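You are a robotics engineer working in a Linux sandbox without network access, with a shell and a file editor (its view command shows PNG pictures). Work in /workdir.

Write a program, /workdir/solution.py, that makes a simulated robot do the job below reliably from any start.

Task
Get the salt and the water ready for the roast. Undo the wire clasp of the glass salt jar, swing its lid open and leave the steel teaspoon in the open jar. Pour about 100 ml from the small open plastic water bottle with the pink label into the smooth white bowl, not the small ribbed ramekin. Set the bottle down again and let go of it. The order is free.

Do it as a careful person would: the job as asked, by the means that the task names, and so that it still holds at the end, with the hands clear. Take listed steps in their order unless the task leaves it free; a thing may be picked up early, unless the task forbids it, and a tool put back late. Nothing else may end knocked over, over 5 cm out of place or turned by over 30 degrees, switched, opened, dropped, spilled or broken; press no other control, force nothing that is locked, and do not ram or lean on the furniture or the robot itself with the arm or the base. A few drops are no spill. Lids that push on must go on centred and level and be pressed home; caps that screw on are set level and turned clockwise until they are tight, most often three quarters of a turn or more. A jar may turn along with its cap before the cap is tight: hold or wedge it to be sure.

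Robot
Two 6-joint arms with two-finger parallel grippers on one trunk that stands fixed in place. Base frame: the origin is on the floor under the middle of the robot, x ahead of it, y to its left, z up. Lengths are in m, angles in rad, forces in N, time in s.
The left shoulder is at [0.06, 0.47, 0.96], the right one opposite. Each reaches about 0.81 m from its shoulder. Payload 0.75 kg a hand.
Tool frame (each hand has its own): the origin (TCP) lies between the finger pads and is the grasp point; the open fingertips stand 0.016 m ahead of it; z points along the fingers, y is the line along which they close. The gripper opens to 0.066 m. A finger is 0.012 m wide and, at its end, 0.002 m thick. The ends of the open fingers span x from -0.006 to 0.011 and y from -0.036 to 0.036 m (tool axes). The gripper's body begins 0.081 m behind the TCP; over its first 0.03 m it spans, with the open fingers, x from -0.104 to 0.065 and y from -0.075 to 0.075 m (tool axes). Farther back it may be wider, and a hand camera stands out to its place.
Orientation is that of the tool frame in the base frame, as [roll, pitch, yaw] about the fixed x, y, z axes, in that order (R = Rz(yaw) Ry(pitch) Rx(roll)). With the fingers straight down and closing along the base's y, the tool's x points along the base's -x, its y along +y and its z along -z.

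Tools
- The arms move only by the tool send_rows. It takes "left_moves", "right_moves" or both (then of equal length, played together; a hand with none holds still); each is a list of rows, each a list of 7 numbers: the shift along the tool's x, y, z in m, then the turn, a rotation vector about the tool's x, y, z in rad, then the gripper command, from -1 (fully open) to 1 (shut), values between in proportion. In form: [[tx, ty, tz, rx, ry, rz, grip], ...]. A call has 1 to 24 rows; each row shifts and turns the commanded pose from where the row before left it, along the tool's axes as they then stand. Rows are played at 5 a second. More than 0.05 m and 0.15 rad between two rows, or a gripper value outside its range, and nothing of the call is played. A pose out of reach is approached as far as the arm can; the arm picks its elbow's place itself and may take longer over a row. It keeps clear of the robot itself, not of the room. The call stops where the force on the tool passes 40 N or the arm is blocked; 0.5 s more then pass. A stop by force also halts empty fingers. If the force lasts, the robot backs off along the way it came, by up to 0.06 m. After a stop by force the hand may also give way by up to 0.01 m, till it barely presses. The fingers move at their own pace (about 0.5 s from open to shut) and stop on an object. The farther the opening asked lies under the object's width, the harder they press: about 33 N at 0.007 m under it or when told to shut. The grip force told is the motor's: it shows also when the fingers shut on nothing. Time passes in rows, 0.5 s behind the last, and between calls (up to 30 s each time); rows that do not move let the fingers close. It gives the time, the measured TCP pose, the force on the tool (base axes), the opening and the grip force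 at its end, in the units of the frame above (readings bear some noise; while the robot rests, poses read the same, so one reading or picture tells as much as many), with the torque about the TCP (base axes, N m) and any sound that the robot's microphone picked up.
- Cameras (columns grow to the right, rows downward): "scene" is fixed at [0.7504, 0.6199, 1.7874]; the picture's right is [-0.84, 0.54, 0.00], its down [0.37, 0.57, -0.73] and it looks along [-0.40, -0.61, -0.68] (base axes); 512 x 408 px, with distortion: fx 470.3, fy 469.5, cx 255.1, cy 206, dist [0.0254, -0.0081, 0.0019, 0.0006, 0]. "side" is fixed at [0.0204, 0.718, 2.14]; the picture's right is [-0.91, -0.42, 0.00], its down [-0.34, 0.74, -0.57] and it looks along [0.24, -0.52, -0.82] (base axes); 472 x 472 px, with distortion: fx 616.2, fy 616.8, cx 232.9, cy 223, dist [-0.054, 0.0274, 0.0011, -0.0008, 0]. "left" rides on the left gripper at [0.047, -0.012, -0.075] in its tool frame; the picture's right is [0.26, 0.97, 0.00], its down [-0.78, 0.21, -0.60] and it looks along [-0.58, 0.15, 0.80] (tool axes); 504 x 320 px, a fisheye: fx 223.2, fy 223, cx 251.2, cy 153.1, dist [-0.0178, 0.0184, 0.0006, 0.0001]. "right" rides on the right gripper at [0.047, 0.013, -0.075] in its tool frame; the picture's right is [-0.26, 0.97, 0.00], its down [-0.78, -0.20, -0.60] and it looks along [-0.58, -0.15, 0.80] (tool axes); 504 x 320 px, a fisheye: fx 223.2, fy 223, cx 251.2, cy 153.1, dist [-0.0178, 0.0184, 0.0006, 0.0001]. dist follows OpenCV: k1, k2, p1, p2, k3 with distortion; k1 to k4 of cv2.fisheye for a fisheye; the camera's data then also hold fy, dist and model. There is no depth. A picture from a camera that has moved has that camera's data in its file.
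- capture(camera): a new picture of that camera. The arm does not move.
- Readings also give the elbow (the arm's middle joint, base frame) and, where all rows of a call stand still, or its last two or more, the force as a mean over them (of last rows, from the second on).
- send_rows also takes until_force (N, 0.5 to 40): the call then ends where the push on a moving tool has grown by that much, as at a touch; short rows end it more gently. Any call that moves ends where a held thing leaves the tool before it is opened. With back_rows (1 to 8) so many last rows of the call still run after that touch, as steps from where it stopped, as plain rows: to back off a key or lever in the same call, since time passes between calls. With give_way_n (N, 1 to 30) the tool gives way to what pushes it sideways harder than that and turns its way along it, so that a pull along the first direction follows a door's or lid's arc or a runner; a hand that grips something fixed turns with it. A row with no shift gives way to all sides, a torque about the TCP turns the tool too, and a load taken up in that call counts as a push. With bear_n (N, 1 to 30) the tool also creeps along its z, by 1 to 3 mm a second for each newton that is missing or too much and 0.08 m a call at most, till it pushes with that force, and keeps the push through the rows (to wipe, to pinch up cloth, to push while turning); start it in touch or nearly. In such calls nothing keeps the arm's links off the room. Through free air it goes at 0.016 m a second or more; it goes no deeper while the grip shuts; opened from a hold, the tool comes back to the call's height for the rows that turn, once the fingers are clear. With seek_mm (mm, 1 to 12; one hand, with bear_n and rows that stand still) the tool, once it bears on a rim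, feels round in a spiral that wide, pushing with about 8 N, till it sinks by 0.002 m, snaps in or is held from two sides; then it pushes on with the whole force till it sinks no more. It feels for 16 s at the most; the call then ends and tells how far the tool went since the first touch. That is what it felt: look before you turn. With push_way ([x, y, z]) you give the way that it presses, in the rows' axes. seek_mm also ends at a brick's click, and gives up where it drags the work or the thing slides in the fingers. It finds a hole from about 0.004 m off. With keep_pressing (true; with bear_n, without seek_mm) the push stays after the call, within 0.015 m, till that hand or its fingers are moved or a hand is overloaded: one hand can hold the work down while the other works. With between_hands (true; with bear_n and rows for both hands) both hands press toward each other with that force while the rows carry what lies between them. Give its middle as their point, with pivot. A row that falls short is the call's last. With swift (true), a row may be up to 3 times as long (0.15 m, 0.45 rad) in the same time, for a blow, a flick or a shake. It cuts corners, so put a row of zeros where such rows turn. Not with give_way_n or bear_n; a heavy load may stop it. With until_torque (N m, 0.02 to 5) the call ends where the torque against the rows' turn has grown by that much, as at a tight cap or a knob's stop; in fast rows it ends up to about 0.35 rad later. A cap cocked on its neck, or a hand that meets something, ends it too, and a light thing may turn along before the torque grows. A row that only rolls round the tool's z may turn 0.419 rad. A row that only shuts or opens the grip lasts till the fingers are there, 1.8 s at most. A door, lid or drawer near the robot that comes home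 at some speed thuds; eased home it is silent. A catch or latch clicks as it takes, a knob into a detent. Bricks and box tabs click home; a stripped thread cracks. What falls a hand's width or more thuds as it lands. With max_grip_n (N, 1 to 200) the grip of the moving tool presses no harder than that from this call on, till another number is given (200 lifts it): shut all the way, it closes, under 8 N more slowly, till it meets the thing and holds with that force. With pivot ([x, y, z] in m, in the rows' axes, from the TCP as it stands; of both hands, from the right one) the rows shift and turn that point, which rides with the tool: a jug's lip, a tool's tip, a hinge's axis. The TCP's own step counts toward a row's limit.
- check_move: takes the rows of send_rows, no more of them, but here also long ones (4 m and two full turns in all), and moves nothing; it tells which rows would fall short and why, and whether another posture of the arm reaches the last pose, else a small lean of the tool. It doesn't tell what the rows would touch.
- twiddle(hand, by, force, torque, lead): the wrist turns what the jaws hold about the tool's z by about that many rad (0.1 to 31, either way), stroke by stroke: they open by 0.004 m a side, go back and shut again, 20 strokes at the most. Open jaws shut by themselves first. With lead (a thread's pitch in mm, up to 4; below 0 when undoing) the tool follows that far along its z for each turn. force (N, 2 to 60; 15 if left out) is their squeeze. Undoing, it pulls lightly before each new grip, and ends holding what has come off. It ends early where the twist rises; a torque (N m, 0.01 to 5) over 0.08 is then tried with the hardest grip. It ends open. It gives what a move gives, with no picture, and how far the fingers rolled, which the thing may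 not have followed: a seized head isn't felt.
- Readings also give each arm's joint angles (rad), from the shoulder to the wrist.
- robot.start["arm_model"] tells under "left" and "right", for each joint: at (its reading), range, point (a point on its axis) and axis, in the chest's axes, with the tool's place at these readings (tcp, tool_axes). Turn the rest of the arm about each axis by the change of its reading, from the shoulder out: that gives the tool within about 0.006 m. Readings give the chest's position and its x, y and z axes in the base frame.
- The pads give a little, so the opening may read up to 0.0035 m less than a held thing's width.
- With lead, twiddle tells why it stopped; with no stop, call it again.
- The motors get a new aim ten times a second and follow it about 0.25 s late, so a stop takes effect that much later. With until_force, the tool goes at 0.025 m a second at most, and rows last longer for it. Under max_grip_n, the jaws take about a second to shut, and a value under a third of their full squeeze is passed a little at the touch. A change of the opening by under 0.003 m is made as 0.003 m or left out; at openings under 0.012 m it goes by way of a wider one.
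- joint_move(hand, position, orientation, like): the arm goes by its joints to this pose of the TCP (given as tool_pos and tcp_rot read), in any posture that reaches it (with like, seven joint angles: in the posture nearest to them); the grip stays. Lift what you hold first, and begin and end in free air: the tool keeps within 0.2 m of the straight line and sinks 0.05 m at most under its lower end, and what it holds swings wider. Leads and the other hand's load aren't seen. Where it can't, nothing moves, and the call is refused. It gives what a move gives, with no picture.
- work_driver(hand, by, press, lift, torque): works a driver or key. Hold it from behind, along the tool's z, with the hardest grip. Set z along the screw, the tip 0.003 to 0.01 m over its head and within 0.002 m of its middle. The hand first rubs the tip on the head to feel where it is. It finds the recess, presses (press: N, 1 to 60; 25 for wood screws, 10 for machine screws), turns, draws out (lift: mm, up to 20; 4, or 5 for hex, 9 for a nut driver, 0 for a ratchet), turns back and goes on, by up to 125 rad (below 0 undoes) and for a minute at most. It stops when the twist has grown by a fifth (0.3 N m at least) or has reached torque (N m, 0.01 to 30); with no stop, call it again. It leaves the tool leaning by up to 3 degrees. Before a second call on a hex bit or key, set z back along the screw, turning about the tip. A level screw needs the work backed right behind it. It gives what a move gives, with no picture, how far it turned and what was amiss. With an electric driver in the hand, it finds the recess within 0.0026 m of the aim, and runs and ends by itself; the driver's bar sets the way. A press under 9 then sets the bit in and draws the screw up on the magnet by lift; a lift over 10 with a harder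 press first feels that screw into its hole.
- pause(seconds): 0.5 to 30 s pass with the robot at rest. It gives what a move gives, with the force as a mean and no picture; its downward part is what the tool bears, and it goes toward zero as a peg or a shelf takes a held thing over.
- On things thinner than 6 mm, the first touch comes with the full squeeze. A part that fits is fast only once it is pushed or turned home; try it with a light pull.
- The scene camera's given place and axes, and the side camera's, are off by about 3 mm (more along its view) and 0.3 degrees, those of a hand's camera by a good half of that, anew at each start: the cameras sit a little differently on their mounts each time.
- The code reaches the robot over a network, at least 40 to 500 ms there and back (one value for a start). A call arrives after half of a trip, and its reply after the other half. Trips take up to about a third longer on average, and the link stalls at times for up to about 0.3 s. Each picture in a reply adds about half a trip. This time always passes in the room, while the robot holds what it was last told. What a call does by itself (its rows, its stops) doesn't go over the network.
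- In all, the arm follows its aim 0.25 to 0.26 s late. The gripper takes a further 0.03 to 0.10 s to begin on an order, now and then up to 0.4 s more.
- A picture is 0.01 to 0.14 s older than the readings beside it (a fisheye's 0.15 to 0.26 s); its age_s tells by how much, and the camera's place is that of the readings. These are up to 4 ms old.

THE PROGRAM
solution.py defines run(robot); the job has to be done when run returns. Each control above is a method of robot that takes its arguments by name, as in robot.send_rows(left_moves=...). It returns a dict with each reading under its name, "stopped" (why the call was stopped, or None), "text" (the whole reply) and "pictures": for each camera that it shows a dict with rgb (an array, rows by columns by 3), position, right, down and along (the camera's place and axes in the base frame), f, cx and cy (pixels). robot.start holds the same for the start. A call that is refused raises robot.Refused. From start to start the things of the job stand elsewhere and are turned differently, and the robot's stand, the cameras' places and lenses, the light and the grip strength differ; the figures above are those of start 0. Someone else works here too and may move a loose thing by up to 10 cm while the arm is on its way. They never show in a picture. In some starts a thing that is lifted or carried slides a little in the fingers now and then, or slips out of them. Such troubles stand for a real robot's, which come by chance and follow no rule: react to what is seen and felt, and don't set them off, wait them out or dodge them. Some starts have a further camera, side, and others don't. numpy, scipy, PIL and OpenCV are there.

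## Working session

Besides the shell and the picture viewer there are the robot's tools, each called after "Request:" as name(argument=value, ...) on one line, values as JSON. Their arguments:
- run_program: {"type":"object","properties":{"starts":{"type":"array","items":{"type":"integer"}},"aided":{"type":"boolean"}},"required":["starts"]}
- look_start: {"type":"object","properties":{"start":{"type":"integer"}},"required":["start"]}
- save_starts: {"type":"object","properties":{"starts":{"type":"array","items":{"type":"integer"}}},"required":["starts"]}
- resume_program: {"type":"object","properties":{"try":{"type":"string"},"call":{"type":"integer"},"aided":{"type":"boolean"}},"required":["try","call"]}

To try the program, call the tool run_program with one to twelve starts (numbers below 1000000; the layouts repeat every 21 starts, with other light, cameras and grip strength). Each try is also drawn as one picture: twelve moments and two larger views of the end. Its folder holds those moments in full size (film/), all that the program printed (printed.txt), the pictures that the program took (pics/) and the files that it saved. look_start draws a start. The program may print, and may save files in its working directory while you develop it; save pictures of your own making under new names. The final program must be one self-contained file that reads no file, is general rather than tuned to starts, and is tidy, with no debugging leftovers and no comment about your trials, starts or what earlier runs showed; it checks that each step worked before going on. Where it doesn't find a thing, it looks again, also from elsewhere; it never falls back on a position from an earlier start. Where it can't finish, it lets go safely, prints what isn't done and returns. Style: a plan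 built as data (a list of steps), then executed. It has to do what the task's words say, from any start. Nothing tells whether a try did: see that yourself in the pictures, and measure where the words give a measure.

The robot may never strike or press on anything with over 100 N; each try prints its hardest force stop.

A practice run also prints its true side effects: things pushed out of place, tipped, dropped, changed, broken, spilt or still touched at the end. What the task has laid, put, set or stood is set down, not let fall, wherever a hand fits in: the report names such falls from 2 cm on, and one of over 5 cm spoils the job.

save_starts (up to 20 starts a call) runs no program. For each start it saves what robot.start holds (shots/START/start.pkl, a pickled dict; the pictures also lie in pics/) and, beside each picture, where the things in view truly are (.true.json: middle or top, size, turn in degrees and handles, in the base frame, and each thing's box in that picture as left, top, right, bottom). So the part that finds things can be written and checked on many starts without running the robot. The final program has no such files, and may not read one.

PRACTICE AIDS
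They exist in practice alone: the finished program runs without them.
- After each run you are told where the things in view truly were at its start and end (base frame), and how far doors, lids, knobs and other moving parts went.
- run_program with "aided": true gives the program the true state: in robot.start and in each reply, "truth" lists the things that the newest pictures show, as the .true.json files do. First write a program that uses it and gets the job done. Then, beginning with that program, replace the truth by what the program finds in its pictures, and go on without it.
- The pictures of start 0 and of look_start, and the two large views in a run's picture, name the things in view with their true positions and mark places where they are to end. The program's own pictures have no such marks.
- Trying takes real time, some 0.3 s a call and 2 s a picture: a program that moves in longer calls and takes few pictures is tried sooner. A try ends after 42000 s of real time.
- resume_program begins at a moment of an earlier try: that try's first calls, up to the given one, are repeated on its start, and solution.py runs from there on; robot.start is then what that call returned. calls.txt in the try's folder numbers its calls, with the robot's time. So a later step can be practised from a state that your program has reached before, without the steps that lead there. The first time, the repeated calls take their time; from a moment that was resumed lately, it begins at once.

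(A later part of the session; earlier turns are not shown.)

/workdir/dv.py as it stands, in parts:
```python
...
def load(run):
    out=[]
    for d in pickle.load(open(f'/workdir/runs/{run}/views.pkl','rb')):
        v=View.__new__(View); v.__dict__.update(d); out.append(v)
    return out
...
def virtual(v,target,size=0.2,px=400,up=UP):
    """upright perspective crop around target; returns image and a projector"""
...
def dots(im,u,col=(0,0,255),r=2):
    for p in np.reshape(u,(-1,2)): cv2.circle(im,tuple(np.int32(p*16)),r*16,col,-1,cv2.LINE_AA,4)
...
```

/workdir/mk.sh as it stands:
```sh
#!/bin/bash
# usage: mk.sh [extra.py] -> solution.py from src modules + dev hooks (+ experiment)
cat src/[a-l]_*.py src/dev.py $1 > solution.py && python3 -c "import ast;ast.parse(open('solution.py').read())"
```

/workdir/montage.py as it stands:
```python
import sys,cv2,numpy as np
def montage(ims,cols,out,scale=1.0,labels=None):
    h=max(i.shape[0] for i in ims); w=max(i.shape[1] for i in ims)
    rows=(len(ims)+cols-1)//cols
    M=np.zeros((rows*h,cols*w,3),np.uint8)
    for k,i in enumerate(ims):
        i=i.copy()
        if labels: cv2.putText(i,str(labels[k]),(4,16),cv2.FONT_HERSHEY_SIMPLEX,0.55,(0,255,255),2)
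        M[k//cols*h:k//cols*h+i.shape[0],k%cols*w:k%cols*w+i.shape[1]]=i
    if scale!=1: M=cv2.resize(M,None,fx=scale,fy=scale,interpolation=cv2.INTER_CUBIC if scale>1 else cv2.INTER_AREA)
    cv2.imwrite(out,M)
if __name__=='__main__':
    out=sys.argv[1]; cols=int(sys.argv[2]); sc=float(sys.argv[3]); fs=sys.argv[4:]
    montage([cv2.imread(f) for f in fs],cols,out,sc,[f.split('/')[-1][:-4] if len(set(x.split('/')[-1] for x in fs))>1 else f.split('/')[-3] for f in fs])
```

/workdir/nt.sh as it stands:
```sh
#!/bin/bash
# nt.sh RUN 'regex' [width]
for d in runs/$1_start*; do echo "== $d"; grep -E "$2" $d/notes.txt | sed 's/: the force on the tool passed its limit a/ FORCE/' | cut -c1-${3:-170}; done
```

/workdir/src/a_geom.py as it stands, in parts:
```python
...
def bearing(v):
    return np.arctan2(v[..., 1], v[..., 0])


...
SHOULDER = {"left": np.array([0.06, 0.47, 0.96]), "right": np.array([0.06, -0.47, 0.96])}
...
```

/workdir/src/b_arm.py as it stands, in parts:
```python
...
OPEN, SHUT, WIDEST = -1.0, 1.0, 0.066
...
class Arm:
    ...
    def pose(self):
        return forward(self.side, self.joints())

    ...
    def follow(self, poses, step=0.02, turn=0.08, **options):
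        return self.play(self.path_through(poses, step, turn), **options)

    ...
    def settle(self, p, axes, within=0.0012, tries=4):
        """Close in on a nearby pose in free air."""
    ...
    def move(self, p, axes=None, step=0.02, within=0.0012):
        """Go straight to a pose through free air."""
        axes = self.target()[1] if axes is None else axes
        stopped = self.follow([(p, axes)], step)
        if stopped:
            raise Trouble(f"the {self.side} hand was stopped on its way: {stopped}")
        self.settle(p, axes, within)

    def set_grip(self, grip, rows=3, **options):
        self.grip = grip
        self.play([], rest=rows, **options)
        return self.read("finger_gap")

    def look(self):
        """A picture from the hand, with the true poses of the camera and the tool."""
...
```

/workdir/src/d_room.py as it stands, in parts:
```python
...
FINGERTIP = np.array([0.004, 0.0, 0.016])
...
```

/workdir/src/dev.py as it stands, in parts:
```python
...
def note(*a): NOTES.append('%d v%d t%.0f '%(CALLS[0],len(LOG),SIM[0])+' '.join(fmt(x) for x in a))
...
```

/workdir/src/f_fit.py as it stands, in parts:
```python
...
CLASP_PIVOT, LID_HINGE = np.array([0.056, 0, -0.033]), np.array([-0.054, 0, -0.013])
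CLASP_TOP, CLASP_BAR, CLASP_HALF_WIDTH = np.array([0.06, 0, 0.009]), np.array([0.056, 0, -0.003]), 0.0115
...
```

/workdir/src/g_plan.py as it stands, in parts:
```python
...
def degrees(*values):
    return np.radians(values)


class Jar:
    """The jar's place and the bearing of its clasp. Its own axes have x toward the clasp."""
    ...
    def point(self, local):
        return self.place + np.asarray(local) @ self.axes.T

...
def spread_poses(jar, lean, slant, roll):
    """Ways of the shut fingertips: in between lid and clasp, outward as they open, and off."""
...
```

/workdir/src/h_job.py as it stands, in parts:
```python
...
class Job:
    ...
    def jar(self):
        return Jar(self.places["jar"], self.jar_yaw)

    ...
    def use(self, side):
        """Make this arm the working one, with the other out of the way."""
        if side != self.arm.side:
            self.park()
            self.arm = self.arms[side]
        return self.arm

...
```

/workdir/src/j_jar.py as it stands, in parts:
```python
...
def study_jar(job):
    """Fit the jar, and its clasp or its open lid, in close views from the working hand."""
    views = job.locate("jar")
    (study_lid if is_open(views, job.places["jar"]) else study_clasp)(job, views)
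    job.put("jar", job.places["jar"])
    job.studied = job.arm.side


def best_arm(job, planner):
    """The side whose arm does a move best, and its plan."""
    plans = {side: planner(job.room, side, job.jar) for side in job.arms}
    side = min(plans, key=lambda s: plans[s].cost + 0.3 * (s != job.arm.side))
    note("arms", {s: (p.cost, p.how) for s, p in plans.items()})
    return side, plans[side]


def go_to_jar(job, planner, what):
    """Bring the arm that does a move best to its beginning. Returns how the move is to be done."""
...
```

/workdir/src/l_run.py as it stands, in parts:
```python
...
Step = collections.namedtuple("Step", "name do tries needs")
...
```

Request:
run_program(starts=[22,23,25,28,40,37], aided=true)

```text
start 22: the program ran to its end; ended at 578 s after 398 calls; force stops 0; side effects: none; picture: runs/024_start22/film.png
truly, at the start (base frame, m): wire clasp middle [0.454, -0.201, 1.029], turned to 0.0 degrees (shut 0.0, open 150.0); salt jar lid middle [0.478, -0.149, 1.03], turned to -0.0 degrees (shut 0.0, open 125.0); teaspoon middle [0.461, 0.04, 0.897], turned 120.0 degrees; salt jar middle [0.478, -0.149, 0.954], turned -25.0 degrees; water bottle middle [0.63, 0.018, 0.971], turned 37.0 degrees; white bowl middle [0.714, -0.177, 0.925], turned 101.0 degrees; potato chunk middle [0.38, -0.468, 0.963], turned -29.0 degrees; rosemary sprig middle [0.421, -0.447, 0.959], turned 14.0 degrees; potato chunk middle [0.321, -0.499, 0.97], turned -120.0 degrees; potato chunk middle [0.416, -0.447, 0.931], turned -54.0 degrees; potato chunk middle [0.341, -0.484, 0.936], turned 79.0 degrees; green pepper strip middle [0.464, -0.418, 0.939], turned 179.0 degrees; rosemary sprig middle [0.422, -0.478, 0.966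], turned -92.0 degrees; potato chunk middle [0.376, -0.468, 0.93], turned 132.0 degrees; potato chunk middle [0.454, -0.437, 0.939], turned 109.0 degrees; red onion slice middle [0.377, -0.509, 0.952], turned 2.0 degrees
truly, at the end (base frame, m): wire clasp middle [0.448, -0.222, 0.995], turned to 106.1 degrees (shut 0.0, open 150.0); salt jar lid middle [0.516, -0.064, 1.063], turned to 125.0 degrees (shut 0.0, open 125.0); teaspoon middle [0.518, 0.118, 0.897], turned 48.0 degrees; salt jar middle [0.48, -0.148, 0.954], turned -23.0 degrees; water bottle middle [0.63, 0.018, 0.971], turned 37.0 degrees; white bowl middle [0.714, -0.177, 0.925], turned 101.0 degrees; potato chunk middle [0.321, -0.499, 0.97], turned -120.0 degrees; green pepper strip middle [0.337, -0.536, 0.951], turned -23.0 degrees; potato chunk middle [0.38, -0.468, 0.963], turned -29.0 degrees; potato chunk middle [0.341, -0.484, 0.936], turned 79.0 degrees; red onion slice middle [0.377, -0.509, 0.952], turned 2.0 degrees; tomato wedge middle [0.348, -0.522, 0.928], turned 149.0 degrees; rosemary sprig middle [0.419, -0.518, 0.973], turned -146.0 degrees; potato chunk middle [0.341, -0.551, 0.93], turned 170.0 degrees; rosemary sprig middle [0.422, -0.478, 0.966], turned -92.0 degrees; tomato wedge middle [0.317, -0.501, 0.912], turned -117.0 degrees
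truly, parts that move: wire clasp turns from 0 (shut) to 150 (open) degrees: 0 at the start, 0 to 106.1 on the way, 106.1 at the end; salt jar lid turns from 0 (shut) to 125 (open) degrees: -0 at the start, -0 to 125 on the way, 125 at the end; cutlery drawer slides from 0 (shut) to 400 (open) mm: 0 at the start, 0 to 0 on the way, 0 at the end
Not done: leave the teaspoon in the jar (the right arm has no free way to where it is needed).

start 23: the program ran to its end; ended at 443 s after 396 calls; force stops 0; side effects: none; picture: runs/024_start23/film.png
truly, at the start (base frame, m): wire clasp middle [0.458, -0.066, 1.029], turned to 0.0 degrees (shut 0.0, open 150.0); salt jar lid middle [0.457, -0.123, 1.03], turned to -0.0 degrees (shut 0.0, open 125.0); teaspoon middle [0.374, -0.083, 0.897], turned 93.0 degrees; salt jar middle [0.457, -0.123, 0.954], turned 178.0 degrees; water bottle middle [0.463, 0.162, 0.971], turned 120.0 degrees; white bowl middle [0.681, -0.125, 0.925], turned 160.0 degrees; potato chunk middle [0.271, -0.449, 0.97], turned -120.0 degrees; rosemary sprig middle [0.369, -0.468, 0.973], turned -146.0 degrees; potato chunk middle [0.331, -0.418, 0.963], turned -29.0 degrees; red onion slice middle [0.327, -0.459, 0.952], turned 2.0 degrees; green pepper strip middle [0.287, -0.486, 0.951], turned -23.0 degrees; rosemary sprig middle [0.372, -0.428, 0.966], turned -92.0 degrees; green pepper strip middle [0.344, -0.481, 0.95], turned 172.0 degrees; white onion slice middle [0.333, -0.553, 0.959], turned -90.0 degrees; potato chunk middle [0.291, -0.434, 0.936], turned 79.0 degrees; tomato wedge middle [0.336, -0.455, 0.933], turned 176.0 degrees
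truly, at the end (base frame, m): wire clasp middle [0.457, -0.055, 0.981], turned to 145.1 degrees (shut 0.0, open 150.0); salt jar lid middle [0.456, -0.216, 1.063], turned to 125.0 degrees (shut 0.0, open 125.0); teaspoon middle [0.466, -0.13, 0.978], turned 151.0 degrees; salt jar middle [0.456, -0.125, 0.954], turned 180.0 degrees; water bottle middle [0.463, 0.162, 0.971], turned 120.0 degrees; white bowl middle [0.681, -0.125, 0.925], turned 160.0 degrees; potato chunk middle [0.271, -0.449, 0.97], turned -120.0 degrees; green pepper strip middle [0.287, -0.486, 0.951], turned -23.0 degrees; potato chunk middle [0.331, -0.418, 0.963], turned -29.0 degrees; red onion slice middle [0.327, -0.459, 0.952], turned 2.0 degrees; rosemary sprig middle [0.369, -0.468, 0.973], turned -146.0 degrees; potato chunk middle [0.291, -0.434, 0.936], turned 79.0 degrees; white onion slice middle [0.333, -0.553, 0.959], turned -90.0 degrees; green pepper strip middle [0.344, -0.481, 0.95], turned 172.0 degrees; tomato wedge middle [0.298, -0.472, 0.928], turned 149.0 degrees; potato chunk middle [0.313, -0.561, 0.953], turned 150.0 degrees
truly, parts that move: wire clasp turns from 0 (shut) to 150 (open) degrees: 0 at the start, 0 to 145.1 on the way, 145.1 at the end; salt jar lid turns from 0 (shut) to 125 (open) degrees: -0 at the start, -0 to 125 on the way, 125 at the end; cutlery drawer slides from 0 (shut) to 400 (open) mm: 0 at the start, 0 to 0 on the way, 0 at the end

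start 25: the program ran to its end; ended at 1021 s after 708 calls; force stops 0; side effects: none; picture: runs/024_start25/film.png
truly, at the start (base frame, m): wire clasp middle [0.403, -0.02, 1.029], turned to 0.0 degrees (shut 0.0, open 150.0); salt jar lid middle [0.46, -0.02, 1.03], turned to -0.0 degrees (shut 0.0, open 125.0); teaspoon middle [0.409, 0.116, 0.897], turned 105.0 degrees; salt jar middle [0.46, -0.02, 0.954], turned -90.0 degrees; water bottle middle [0.46, 0.322, 0.971], turned -19.0 degrees; white bowl middle [0.63, 0.013, 0.925], turned -157.0 degrees; rosemary sprig middle [0.318, -0.423, 0.968], turned 165.0 degrees; tomato wedge middle [0.294, -0.487, 0.95], turned -65.0 degrees; tomato wedge middle [0.334, -0.482, 0.949], turned -5.0 degrees; white onion slice middle [0.283, -0.403, 0.959], turned -90.0 degrees; rosemary sprig middle [0.345, -0.448, 0.95], turned 126.0 degrees; red pepper strip middle [0.29, -0.43, 0.944], turned -9.0 degrees; potato chunk middle [0.263, -0.411, 0.953], turned 150.0 degrees; rosemary sprig middle [0.384, -0.479, 0.953], turned -64.0 degrees; potato chunk middle [0.289, -0.461, 0.929], turned -5.0 degrees; potato chunk middle [0.341, -0.52, 0.937], turned -99.0 degrees
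truly, at the end (base frame, m): wire clasp middle [0.384, -0.015, 0.989], turned to 120.6 degrees (shut 0.0, open 150.0); salt jar lid middle [0.553, -0.022, 1.063], turned to 125.0 degrees (shut 0.0, open 125.0); teaspoon middle [0.465, -0.027, 0.976], turned 113.0 degrees; salt jar middle [0.462, -0.018, 0.954], turned -92.0 degrees; water bottle middle [0.46, 0.322, 0.971], turned -19.0 degrees; white bowl middle [0.63, 0.013, 0.925], turned -157.0 degrees; white onion slice middle [0.283, -0.403, 0.959], turned -90.0 degrees; rosemary sprig middle [0.318, -0.423, 0.968], turned 165.0 degrees; tomato wedge middle [0.294, -0.487, 0.95], turned -65.0 degrees; potato chunk middle [0.263, -0.411, 0.953], turned 150.0 degrees; red pepper strip middle [0.29, -0.43, 0.944], turned -9.0 degrees; tomato wedge middle [0.334, -0.482, 0.949], turned -5.0 degrees; potato chunk middle [0.289, -0.461, 0.929], turned -5.0 degrees; rosemary sprig middle [0.345, -0.448, 0.95], turned 126.0 degrees; green pepper strip middle [0.237, -0.336, 0.951], turned -23.0 degrees; pan handle middle [0.24, -0.427, 0.922], turned to -0.0 degrees (shut 0.0, open 95.0)
truly, parts that move: wire clasp turns from 0 (shut) to 150 (open) degrees: 0 at the start, 0 to 120.6 on the way, 120.6 at the end; salt jar lid turns from 0 (shut) to 125 (open) degrees: -0 at the start, -0 to 125 on the way, 125 at the end; pan handle turns from 0 (shut) to 95 (open) degrees: -0 at the start, -0 to -0 on the way, -0 at the end
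Not done: leave the teaspoon in the jar (the spoon is no longer where it was seen).

start 28: the program ran to its end; ended at 378 s after 349 calls; force stops 0; side effects: none; picture: runs/024_start28/film.png
truly, at the start (base frame, m): wire clasp middle [0.46, -0.087, 1.029], turned to 0.0 degrees (shut 0.0, open 150.0); salt jar lid middle [0.411, -0.059, 1.03], turned to -0.0 degrees (shut 0.0, open 125.0); teaspoon middle [0.446, 0.123, 0.897], turned -56.0 degrees; salt jar middle [0.411, -0.059, 0.954], turned 60.0 degrees; water bottle middle [0.557, 0.284, 0.971], turned 64.0 degrees; white bowl middle [0.591, 0.03, 0.925], turned 87.0 degrees; white onion slice middle [0.333, -0.453, 0.959], turned -90.0 degrees; rosemary sprig middle [0.368, -0.473, 0.968], turned 165.0 degrees; potato chunk middle [0.313, -0.461, 0.953], turned 150.0 degrees; red pepper strip middle [0.34, -0.48, 0.944], turned -9.0 degrees; tomato wedge middle [0.344, -0.537, 0.95], turned -65.0 degrees; rosemary sprig middle [0.369, -0.368, 0.973], turned -146.0 degrees; green pepper strip middle [0.287, -0.386, 0.951], turned -23.0 degrees; potato chunk middle [0.327, -0.428, 0.939], turned -179.0 degrees; potato chunk middle [0.271, -0.349, 0.97], turned -120.0 degrees; rosemary sprig middle [0.395, -0.498, 0.95], turned 126.0 degrees
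truly, at the end (base frame, m): wire clasp middle [0.474, -0.093, 1.025], turned to 33.2 degrees (shut 0.0, open 150.0); salt jar lid middle [0.412, -0.059, 1.03], turned to -0.0 degrees (shut 0.0, open 125.0); teaspoon middle [0.446, 0.123, 0.897], turned -56.0 degrees; salt jar middle [0.411, -0.059, 0.954], turned 61.0 degrees; water bottle middle [0.557, 0.284, 0.971], turned 64.0 degrees; white bowl middle [0.591, 0.03, 0.925], turned 87.0 degrees; white onion slice middle [0.333, -0.453, 0.959], turned -90.0 degrees; potato chunk middle [0.271, -0.349, 0.97], turned -120.0 degrees; potato chunk middle [0.313, -0.461, 0.953], turned 150.0 degrees; green pepper strip middle [0.287, -0.386, 0.951], turned -23.0 degrees; rosemary sprig middle [0.368, -0.473, 0.968], turned 165.0 degrees; red pepper strip middle [0.34, -0.48, 0.944], turned -9.0 degrees; tomato wedge middle [0.344, -0.537, 0.95], turned -65.0 degrees; potato chunk middle [0.327, -0.428, 0.939], turned -179.0 degrees; pan handle middle [0.29, -0.477, 0.922], turned to -0.0 degrees (shut 0.0, open 95.0); potato chunk middle [0.291, -0.401, 0.93], turned 170.0 degrees
truly, parts that move: wire clasp turns from 0 (shut) to 150 (open) degrees: 0 at the start, 0 to 33.2 on the way, 33.2 at the end; salt jar lid turns from 0 (shut) to 125 (open) degrees: -0 at the start, -0 to -0 on the way, -0 at the end; pan handle turns from 0 (shut) to 95 (open) degrees: -0 at the start, -0 to -0 on the way, -0 at the end
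Not done: undo the clasp (the clasp is still shut).
Not done: swing the lid open (an earlier step is not done).
Not done: leave the teaspoon in the jar (an earlier step is not done).

start 40: the program ran to its end; ended at 381 s after 319 calls; force stops 0; side effects: none; picture: runs/024_start40/film.png
truly, at the start (base frame, m): wire clasp middle [0.663, -0.097, 1.029], turned to 0.0 degrees (shut 0.0, open 150.0); salt jar lid middle [0.606, -0.093, 1.03], turned to -0.0 degrees (shut 0.0, open 125.0); teaspoon middle [0.406, -0.009, 0.897], turned 94.0 degrees; salt jar middle [0.606, -0.093, 0.954], turned 86.0 degrees; water bottle middle [0.507, 0.272, 0.971], turned -89.0 degrees; white bowl middle [0.629, 0.056, 0.925], turned 175.0 degrees; white onion slice middle [0.333, -0.453, 0.959], turned -90.0 degrees; rosemary sprig middle [0.368, -0.473, 0.968], turned 165.0 degrees; potato chunk middle [0.313, -0.461, 0.953], turned 150.0 degrees; red pepper strip middle [0.34, -0.48, 0.944], turned -9.0 degrees; tomato wedge middle [0.344, -0.537, 0.95], turned -65.0 degrees; rosemary sprig middle [0.369, -0.368, 0.973], turned -146.0 degrees; green pepper strip middle [0.287, -0.386, 0.951], turned -23.0 degrees; potato chunk middle [0.327, -0.428, 0.939], turned -179.0 degrees; rosemary sprig middle [0.395, -0.498, 0.95], turned 126.0 degrees; tomato wedge middle [0.384, -0.532, 0.949], turned -5.0 degrees
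truly, at the end (base frame, m): wire clasp middle [0.672, -0.106, 1.027], turned to 19.8 degrees (shut 0.0, open 150.0); salt jar lid middle [0.606, -0.099, 1.03], turned to -0.0 degrees (shut 0.0, open 125.0); teaspoon middle [0.406, -0.009, 0.897], turned 94.0 degrees; salt jar middle [0.606, -0.099, 0.954], turned 84.0 degrees; water bottle middle [0.507, 0.272, 0.971], turned -89.0 degrees; white bowl middle [0.629, 0.056, 0.925], turned 175.0 degrees; white onion slice middle [0.333, -0.453, 0.959], turned -90.0 degrees; potato chunk middle [0.271, -0.349, 0.97], turned -120.0 degrees; potato chunk middle [0.313, -0.461, 0.953], turned 150.0 degrees; green pepper strip middle [0.287, -0.386, 0.951], turned -23.0 degrees; rosemary sprig middle [0.368, -0.473, 0.968], turned 165.0 degrees; red pepper strip middle [0.34, -0.48, 0.944], turned -9.0 degrees; tomato wedge middle [0.344, -0.537, 0.95], turned -65.0 degrees; potato chunk middle [0.327, -0.428, 0.939], turned -179.0 degrees; pan handle middle [0.29, -0.477, 0.922], turned to -0.0 degrees (shut 0.0, open 95.0); potato chunk middle [0.291, -0.401, 0.93], turned 170.0 degrees
truly, parts that move: wire clasp turns from 0 (shut) to 150 (open) degrees: 0 at the start, 0 to 19.8 on the way, 19.8 at the end; salt jar lid turns from 0 (shut) to 125 (open) degrees: -0 at the start, -0 to 19.1 on the way, -0 at the end; pan handle turns from 0 (shut) to 95 (open) degrees: -0 at the start, -0 to -0 on the way, -0 at the end
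Not done: undo the clasp (the clasp is still shut).
Not done: swing the lid open (an earlier step is not done).
Not done: leave the teaspoon in the jar (an earlier step is not done).

start 37: the program ran to its end; ended at 478 s after 407 calls; force stops 0; side effects: none; picture: runs/024_start37/film.png
truly, at the start (base frame, m): wire clasp middle [0.405, -0.185, 1.029], turned to 0.0 degrees (shut 0.0, open 150.0); salt jar lid middle [0.45, -0.22, 1.03], turned to -0.0 degrees (shut 0.0, open 125.0); teaspoon middle [0.438, 0.031, 0.897], turned 175.0 degrees; salt jar middle [0.45, -0.22, 0.954], turned -128.0 degrees; water bottle middle [0.569, 0.055, 0.971], turned 111.0 degrees; white bowl middle [0.623, -0.176, 0.925], turned 94.0 degrees; potato chunk middle [0.33, -0.468, 0.963], turned -29.0 degrees; rosemary sprig middle [0.371, -0.447, 0.959], turned 14.0 degrees; potato chunk middle [0.271, -0.499, 0.97], turned -120.0 degrees; potato chunk middle [0.366, -0.447, 0.931], turned -54.0 degrees; rosemary sprig middle [0.372, -0.478, 0.966], turned -92.0 degrees; potato chunk middle [0.404, -0.437, 0.939], turned 109.0 degrees; rosemary sprig middle [0.497, -0.403, 0.966], turned 134.0 degrees; potato chunk middle [0.291, -0.484, 0.936], turned 79.0 degrees; potato chunk middle [0.326, -0.468, 0.93], turned 132.0 degrees; red pepper strip middle [0.431, -0.446, 0.945], turned -143.0 degrees
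truly, at the end (base frame, m): wire clasp middle [0.396, -0.177, 0.981], turned to 142.7 degrees (shut 0.0, open 150.0); salt jar lid middle [0.524, -0.277, 1.063], turned to 125.0 degrees (shut 0.0, open 125.0); teaspoon middle [0.461, -0.225, 0.98], turned 140.0 degrees; salt jar middle [0.452, -0.221, 0.954], turned -128.0 degrees; water bottle middle [0.569, 0.055, 0.971], turned 111.0 degrees; white bowl middle [0.623, -0.176, 0.925], turned 94.0 degrees; potato chunk middle [0.271, -0.499, 0.97], turned -120.0 degrees; potato chunk middle [0.33, -0.468, 0.963], turned -29.0 degrees; green pepper strip middle [0.287, -0.536, 0.951], turned -23.0 degrees; red onion slice middle [0.327, -0.509, 0.952], turned 2.0 degrees; potato chunk middle [0.291, -0.484, 0.936], turned 79.0 degrees; rosemary sprig middle [0.369, -0.518, 0.973], turned -146.0 degrees; rosemary sprig middle [0.372, -0.478, 0.966], turned -92.0 degrees; tomato wedge middle [0.298, -0.522, 0.928], turned 149.0 degrees; green pepper strip middle [0.344, -0.531, 0.95], turned 172.0 degrees; rosemary sprig middle [0.371, -0.447, 0.959], turned 14.0 degrees
truly, parts that move: wire clasp turns from 0 (shut) to 150 (open) degrees: 0 at the start, 0 to 142.7 on the way, 142.7 at the end; salt jar lid turns from 0 (shut) to 125 (open) degrees: -0 at the start, -0 to 125 on the way, 125 at the end; cutlery drawer slides from 0 (shut) to 400 (open) mm: 0 at the start, 0 to 0 on the way, 0 at the end
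```

```bash
cd /workdir; for s in 22 25; do echo == $s; grep -v 'truth spoon\|truth bowl\|truth bottle' runs/024_start$s/notes.txt | sed -n '/leave the teaspoon/,$p' | cut -c1-150 | head -36; done; for s in 28 40; do echo == $s; grep -v 'truth spoon\|truth bowl\|truth bottle' runs/024_start$s/notes.txt | cut -c1-170 | head -48; done
```

```text
== 22
177 v45 t235 STEP leave the teaspoon in the jar
177 v45 t235 spoon plan right left [0.52 0.12 0.89 0.7854]
193 v49 t264 locate spoon [0.462 0.0423 0.8893 2.097] 0.318
193 v49 t264 pinch 1.358 [-30 -10 0]
201 v50 t276 spoon at hand [0.462 0.0418 0.8875 2.102] 0.528 [0 -0.0005 -0.0018 0.005]
208 v50 t287 down [-0.0004 -0.0008 0.0025] (3.400 -3.300 4.200)
209 v50 t289 gap 0.006
243 v54 t342 locate spoon [0.511 0.1208 0.891 0.8429] 0.417
243 v54 t342 pinch 2.008 [40 -10 180]
243 v54 t342 TROUBLE the right arm has no free way to where it is needed
245 v54 t348 STEP leave the teaspoon in the jar
245 v54 t348 spoon plan right None None
264 v59 t378 locate jar [0.4761 -0.1463 1.038] 0.580
267 v60 t382 lid [-112.5 123.9] 0.512
280 v64 t397 locate spoon [0.5113 0.121 0.89 0.8404] 0.411
280 v64 t397 pinch 2.106 [40 -10 180]
280 v64 t397 TROUBLE the right arm has no free way to where it is needed
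282 v64 t403 STEP leave the teaspoon in the jar
282 v64 t403 spoon plan right None None
301 v69 t433 locate jar [0.4761 -0.1463 1.038] 0.537
304 v70 t437 lid [-112.5 123.9] 0.541
317 v74 t452 locate spoon [0.5115 0.121 0.8898 0.8379] 0.395
317 v74 t452 pinch 2.114 [40 -10 180]
317 v74 t452 TROUBLE the right arm has no free way to where it is needed
319 v74 t458 STEP leave the teaspoon in the jar
319 v74 t458 spoon plan right None None
338 v79 t489 locate jar [0.4763 -0.1463 1.038] 0.548
341 v80 t493 lid [-112.5 123.9] 0.535
354 v84 t508 locate spoon [0.5108 0.1208 0.8912 0.8404] 0.418
354 v84 t508 pinch 2.037 [40 -10 180]
354 v84 t508 TROUBLE the right arm has no free way to where it is needed
356 v84 t514 STEP leave the teaspoon in the jar
356 v84 t514 spoon plan right None None
375 v89 t546 locate jar [0.4761 -0.1463 1.038] 0.544
378 v90 t550 lid [-112.5 124.6] 0.536
391 v94 t565 locate spoon [0.511 0.121 0.891 0.8404] 0.417
== 25
210 v54 t290 STEP leave the teaspoon in the jar
210 v54 t290 spoon plan left None None
229 v59 t324 locate jar [0.4628 -0.019 1.036] 0.621
233 v60 t329 lid [-182 126.8] 0.325
248 v64 t349 locate spoon [0.4073 0.1138 0.8855 1.868] 0.321
248 v64 t349 pinch 2.238 [-10 -10 0]
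259 v65 t366 spoon at hand [0.4075 0.115 0.8907 1.86] 0.508 [0.0002 0.0013 0.0052 -0.0075]
266 v65 t378 down [-0 -0.0007 0.0002] (2.600 -3.400 6.400)
267 v65 t380 gap 0.001
267 v65 t380 TROUBLE the spoon is not in the fingers
269 v65 t385 STEP leave the teaspoon in the jar
269 v65 t385 spoon plan left None None
285 v70 t413 locate jar [0.4626 -0.0188 1.035] 0.639
289 v71 t418 lid [-182 125.3] 0.300
304 v75 t438 locate spoon [0.3985 0.103 0.883 2.073] 0.186
317 v81 t458 locate spoon [0.3963 0.1103 0.889 2.195] 0.362
317 v81 t458 pinch 2.250 [-10 10 0]
328 v82 t477 spoon at hand [0.3968 0.1118 0.8885 2.22] 0.424 [0.0005 0.0015 -0.0005 0.025]
335 v82 t488 down [0.0003 -0.0016 0.0022] (3.000 -3.000 10.200)
336 v82 t491 gap 0.007
342 v83 t498 jar before spoon ([0.4626 -0.0186 1.037] 0.499) [0.4626 -0.0188 1.035]
342 v83 t498 stand 1.502 (2.094 0.401 0.000 0.046)
348 v83 t510 in [-0.0005 -0.0002 -0.0003] (2.300 -3.200 6.100)
369 v88 t536 locate jar [0.4626 -0.019 1.036] 0.616
369 v88 t536 leaning 0.309
369 v88 t536 TROUBLE the spoon does not show in the jar
371 v88 t541 STEP leave the teaspoon in the jar
371 v88 t541 spoon plan left None None
385 v93 t565 locate jar [0.4626 -0.019 1.036] 0.605
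389 v94 t571 lid [-182 126.1] 0.303
404 v98 t590 locate spoon [0.3983 0.085 0.8988 2.073] 0.076
417 v104 t610 locate spoon [0.2915 0.0958 0.8792 4.684] 0.172
459 v118 t664 locate spoon [0.2145 0.3198 0.8957 4.667] 0.151
501 v132 t718 locate spoon [0.6518 0.2735 0.8978 2.103] 0.158
503 v134 t718 TROUBLE the spoon is not to be seen
505 v134 t729 STEP leave the teaspoon in the jar
== 28
0 v0 t0    truth clasp [0]
0 v0 t0    truth lid [-0]
0 v0 t0    truth jar [0.411 -0.059 0.954 60 0]
0 v2 t0 STEP look round the counter
61 v21 t53 STEP set the bottle down
61 v21 t53 STEP undo the clasp
77 v26 t82 locate jar [0.4163 -0.0603 1.035] 0.405
85 v28 t90 clasp [331.5 -1.676] 0.377
85 v28 t90 arms {left:(3.089 (0.489 -0.873 -1.571)) right:(0.212 (0.000 0.524 -1.571))}
97 v30 t102 jar at hand [0.4136 -0.0607 1.032] 0.276 [-0.0026 -0.0004 -0.0034]
103 v30 t112 wedged [-0.0009 0.0011 0.0104] (3.700 1.000 7.700)
105 v30 t114    truth jar [0.416 -0.062 0.957 61 4]
106 v30 t116    truth jar [0.412 -0.06 0.954 61 0]
106 v30 t116 spread 0.034 [-0.0018 0.0006 0.011]
126 v35 t137 locate jar [0.4187 -0.0618 1.035] 0.451
132 v37 t143 clasp [330.1 -0.9311] 0.377
132 v37 t143 TROUBLE the clasp is still shut
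134 v37 t146 STEP undo the clasp
152 v42 t163 locate jar [0.4187 -0.062 1.035] 0.416
158 v44 t169 clasp [330.1 -1.49] 0.400
158 v44 t169 arms {left:(3.345 (0.489 -1.047 -1.571)) right:(0.212 (0.000 0.524 -1.571))}
169 v46 t180 jar at hand [0.4172 -0.0578 1.032] 0.306 [-0.0015 0.0042 -0.0028]
176 v46 t190 wedged [-0.0013 0.0002 0.0085] (2.400 1.800 7.400)
177 v46 t192    truth clasp [21.9]
178 v46 t193    truth clasp [27.9]
179 v46 t195 spread 0.034 [-0.0006 -0.0002 0.0092]
199 v51 t215 locate jar [0.4179 -0.0614 1.035] 0.424
205 v53 t221 clasp [330.5 26.26] 0.423
205 v53 t221 TROUBLE the clasp is still shut
207 v53 t224 STEP undo the clasp
224 v58 t240 locate jar [0.4181 -0.0611 1.035] 0.445
230 v60 t246 clasp [330.1 26.26] 0.412
230 v60 t246 arms {left:(3.323 (0.489 -1.047 -1.571)) right:(0.212 (0.000 0.524 -1.571))}
239 v62 t255 jar at hand [0.4167 -0.0578 1.033] 0.371 [-0.0014 0.0032 -0.0021]
244 v62 t263 wedged [-0.0011 -0.0003 0.0087] (1.600 0.900 5.300)
247 v62 t268 spread 0.034 [-0.0014 -0.0012 0.0103]
267 v67 t288 locate jar [0.4181 -0.0612 1.035] 0.432
273 v69 t294 clasp [330.1 26.07] 0.416
273 v69 t294 TROUBLE the clasp is still shut
275 v69 t297 STEP undo the clasp
292 v74 t313 locate jar [0.4179 -0.0612 1.035] 0.433
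298 v76 t319 clasp [330.5 26.44] 0.407
298 v76 t319 arms {left:(3.300 (0.489 -1.047 -1.571)) right:(0.212 (0.000 0.524 -1.571))}
309 v78 t330 jar at hand [0.4166 -0.0573 1.033] 0.323 [-0.0014 0.0039 -0.0022]
316 v78 t340 wedged [-0.0023 -0 0.008] (1.000 0.900 6.900)
319 v78 t345    truth clasp [33.2]
319 v78 t345 spread 0.034 [-0.0009 -0.0013 0.008]
338 v83 t364 locate jar [0.4179 -0.0611 1.035] 0.420
== 40
0 v0 t0    truth clasp [0]
0 v0 t0    truth lid [-0]
0 v0 t0    truth jar [0.606 -0.093 0.954 86 0]
0 v2 t0 STEP look round the counter
61 v21 t60 STEP set the bottle down
61 v21 t60 STEP undo the clasp
78 v26 t90 locate jar [0.604 -0.092 1.036] 0.466
84 v27 t98 clasp [357 -1.49] 0.456
84 v27 t98 arms {left:(inf None) right:(3.098 (0.489 0.873 1.571))}
93 v29 t108 jar at hand [0.6066 -0.0915 1.032] 0.272 [0.0026 0.0005 -0.0031]
100 v29 t119 wedged [0.0005 -0.0029 0.0121] (-20.700 -9.300 -2.900)
101 v29 t121    truth clasp [6.1]
102 v29 t122    truth clasp [19.1]
103 v29 t124    truth jar [0.607 -0.095 0.955 88 1]
103 v29 t124 spread 0.034 [-0.0013 -0.0009 0.0112]
104 v29 t125    truth lid [17.4]
104 v29 t125    truth jar [0.61 -0.094 0.957 87 3]
105 v29 t127    truth lid [14]
106 v29 t128    truth lid [10]
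106 v29 t128    truth jar [0.605 -0.094 0.955 87 1]
108 v30 t130    truth lid [19.1]
108 v30 t130    truth jar [0.574 -0.082 0.967 88 26]
108 v30 t130     heard: thud
111 v31 t133    truth lid [-0]
111 v31 t133    truth jar [0.61 -0.1 0.954 84 0]
111 v31 t133     heard: thud
119 v34 t140 locate jar [0.6083 -0.0961 1.034] 0.324
126 v35 t150 clasp [356.1 18.62] 0.390
126 v35 t150 TROUBLE the clasp is still shut
128 v35 t154 STEP undo the clasp
147 v40 t176 locate jar [0.6079 -0.0986 1.036] 0.466
150 v41 t180 clasp [355.2 18.06] 0.565
150 v41 t180 arms {left:(inf None) right:(2.980 (0.367 1.047 -1.571))}
161 v43 t193 jar at hand [0.6085 -0.0966 1.039] 0.242 [0.0006 0.0019 0.0035]
168 v43 t204 wedged [-0.0008 -0.0012 0.0098] (-11.600 -5.500 -0.600)
169 v43 t206    truth jar [0.608 -0.099 0.954 84 0]
170 v43 t207    truth jar [0.606 -0.099 0.954 84 0]
171 v43 t209 spread 0.034 [-0.0015 -0.0012 0.011]
189 v48 t228 locate jar [0.6048 -0.0978 1.035] 0.462
192 v49 t231 clasp [354.7 18.43] 0.578
192 v49 t231 TROUBLE the clasp is still shut
194 v49 t235 STEP undo the clasp
208 v54 t248 locate jar [0.6049 -0.0978 1.036] 0.470
211 v55 t251 clasp [354.7 17.5] 0.598
211 v55 t251 arms {left:(inf None) right:(2.584 (0.244 1.222 -1.571))}
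221 v57 t262 jar at hand [0.6039 -0.0932 1.04] 0.191 [-0.001 0.0046 0.0043]
228 v57 t273 wedged [-0.0002 -0.0003 0.0128] (-26.500 -9.200 -2.900)
231 v57 t278 spread 0.034 [-0.0024 0.0002 0.012]
```

```bash
cd /workdir
cat > t45.py <<'E'
from dv import *
rows=[]
for r,pl,yaw,idx in (('024_start28',[.4163,-.0603,1.035],331.5,[22,25,26,27,29]),('024_start40',[.604,-.092,1.036],357,[22,23,25,26,28])):
    V=load(r); jar=Jar(np.array(pl),np.radians(yaw)); ims=[]
    for i in idx[1:]:
        im,pr=virtual(V[i],jar.point([.052,0,-.008]),.075,380)
        side=np.array([0,CLASP_HALF_WIDTH,0])
        dots(im,pr(jar.point([CLASP_TOP+.7*side,CLASP_TOP-.7*side,CLASP_BAR+side,CLASP_BAR-side,CLASP_PIVOT+side,CLASP_PIVOT-side])),(0,0,255),2)
        d=(V[i].p-jar.place)@jar.axes; cv2.putText(im,'az %.0f el %.0f'%(np.degrees(bearing(d-[.055,0,0])),np.degrees(np.arctan2(d[2],np.hypot(d[0]-.055,d[1])))),(5,20),0,.6,(0,255,255),2)
        ims.append(im)
    rows.append(np.hstack(ims))
V=load('024_start25'); 
cv2.imwrite('v/a.png',np.vstack(rows))
E
python3 t45.py
```

```text
(no output)
```

View /workdir/v/a.png

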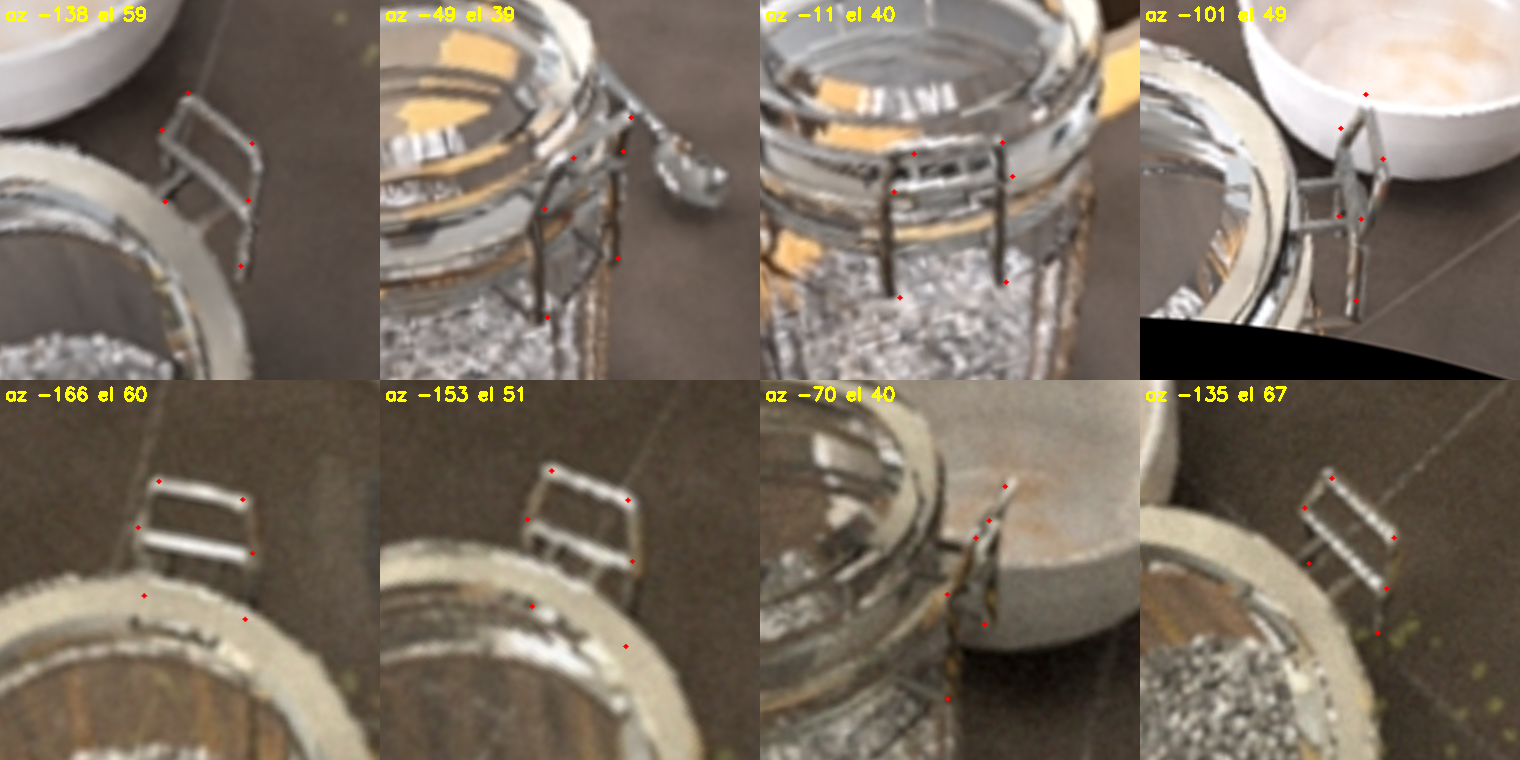

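```bash
cd /workdir; cat > x4.py <<'E'
def probe(job):
    job.use(min(job.arms, key=lambda side: np.linalg.norm(job.places["jar"] - SHOULDER[side])))
    study_jar(job)
    side,plan=best_arm(job,plan_spread)
    if side!=job.arm.side: job.use(side); study_jar(job)
    how=go_to_jar(job,plan_spread,'x'); arm=job.arm; jar=job.jar
    wedge,_,_=spread_poses(jar,*how); arm.settle(*wedge[0]); v=arm.look(); v.tag='at hand'
    note('HOW',np.degrees(how),jar.place,np.degrees(jar.yaw))
    arm.set_grip(SHUT,5,max_grip_n=200)
    out=jar.axes[:,0]
    for dr in (-.004,-.001,.001,.003,.005,.007,.010):
        W=[(p+dr*out,a) for p,a in wedge]
        arm.move(*W[1],step=.01,within=.0008)
        arm.follow(W[2:],step=.004,rest=2)
        p,a=arm.pose()
        note('PROBE %.0f'%(dr*1000),'tip',(p+a@FINGERTIP-jar.place)@jar.axes*1000,'miss',(p-W[-1][0])@jar.axes*1000)
        if dr in(.001,.005): arm.look().tag='wedged'
        arm.follow(W[2:0:-1],step=.006)
    arm.move(*wedge[0],within=.005)
PLAN=PLAN[:1]+[Step('probe',probe,1,None)]
E
./mk.sh x4.py; ./nt.sh 024 'arms|wedged|spread |truth clasp' 140 | grep -v "truth clasp" | cut -d' ' -f4- | head -24 | cut -c1-130
```

```text
arms {left:(4.367 (0.489 1.222 1.571)) right:(0.106 (0.000 0.349 -1.571))}
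wedged [-0.0015 -0.0028 -0.0014] (13.100 14.700 7.900)
spread 0.034 [-0.0005 -0.0007 -0.0009]
arms {left:(inf None) right:(1.330 (-1.047 1.309 1.571 0.250))}

arms {left:(1.625 (-0.122 -1.222 -1.571)) right:(0.397 (0.122 -0.524 -1.571))}
wedged [0.001 0.0014 0.0023] (0.700 0.900 5.400)
spread 0.034 [-0.0002 0.0005 0.0039]
arms {left:(0.399 (0.314 -0.349 -1.047 0.000 2.356)) right:(0.338 (0.314 -0.175 -1.047 0.000 2.356))}
arms {left:(0.399 (0.314 -0.349 -1.047 0.000 2.356)) right:(0.338 (0.314 -0.175 -1.047 0.000 2.356))}
arms {left:(inf None) right:(0.099 (1.396 1.309 -1.571 1))}

arms {left:(0.543 (0.000 0.698 1.571)) right:(0.362 (0.000 -0.698 -1.571))}
wedged [-0.0018 0.0005 0.0061] (4.500 3.000 7.200)
spread 0.034 [-0.0002 -0.0021 0.0028]
arms {left:(0.091 (0.756 -0.175 0.524 3.142 2.356)) right:(0.131 (0.756 -0.349 -0.262 0.000 2.356))}
arms {left:(0.091 (0.756 -0.175 0.524 3.142 2.356)) right:(0.131 (0.756 -0.349 -0.262 0.000 2.356))}
arms {left:(1.717 (-1.222 1.309 1.571 0)) right:(1.815 (0.524 1.484 1.571 0.250))}

arms {left:(3.089 (0.489 -0.873 -1.571)) right:(0.212 (0.000 0.524 -1.571))}
wedged [-0.0009 0.0011 0.0104] (3.700 1.000 7.700)
spread 0.034 [-0.0018 0.0006 0.011]
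arms {left:(3.345 (0.489 -1.047 -1.571)) right:(0.212 (0.000 0.524 -1.571))}
```

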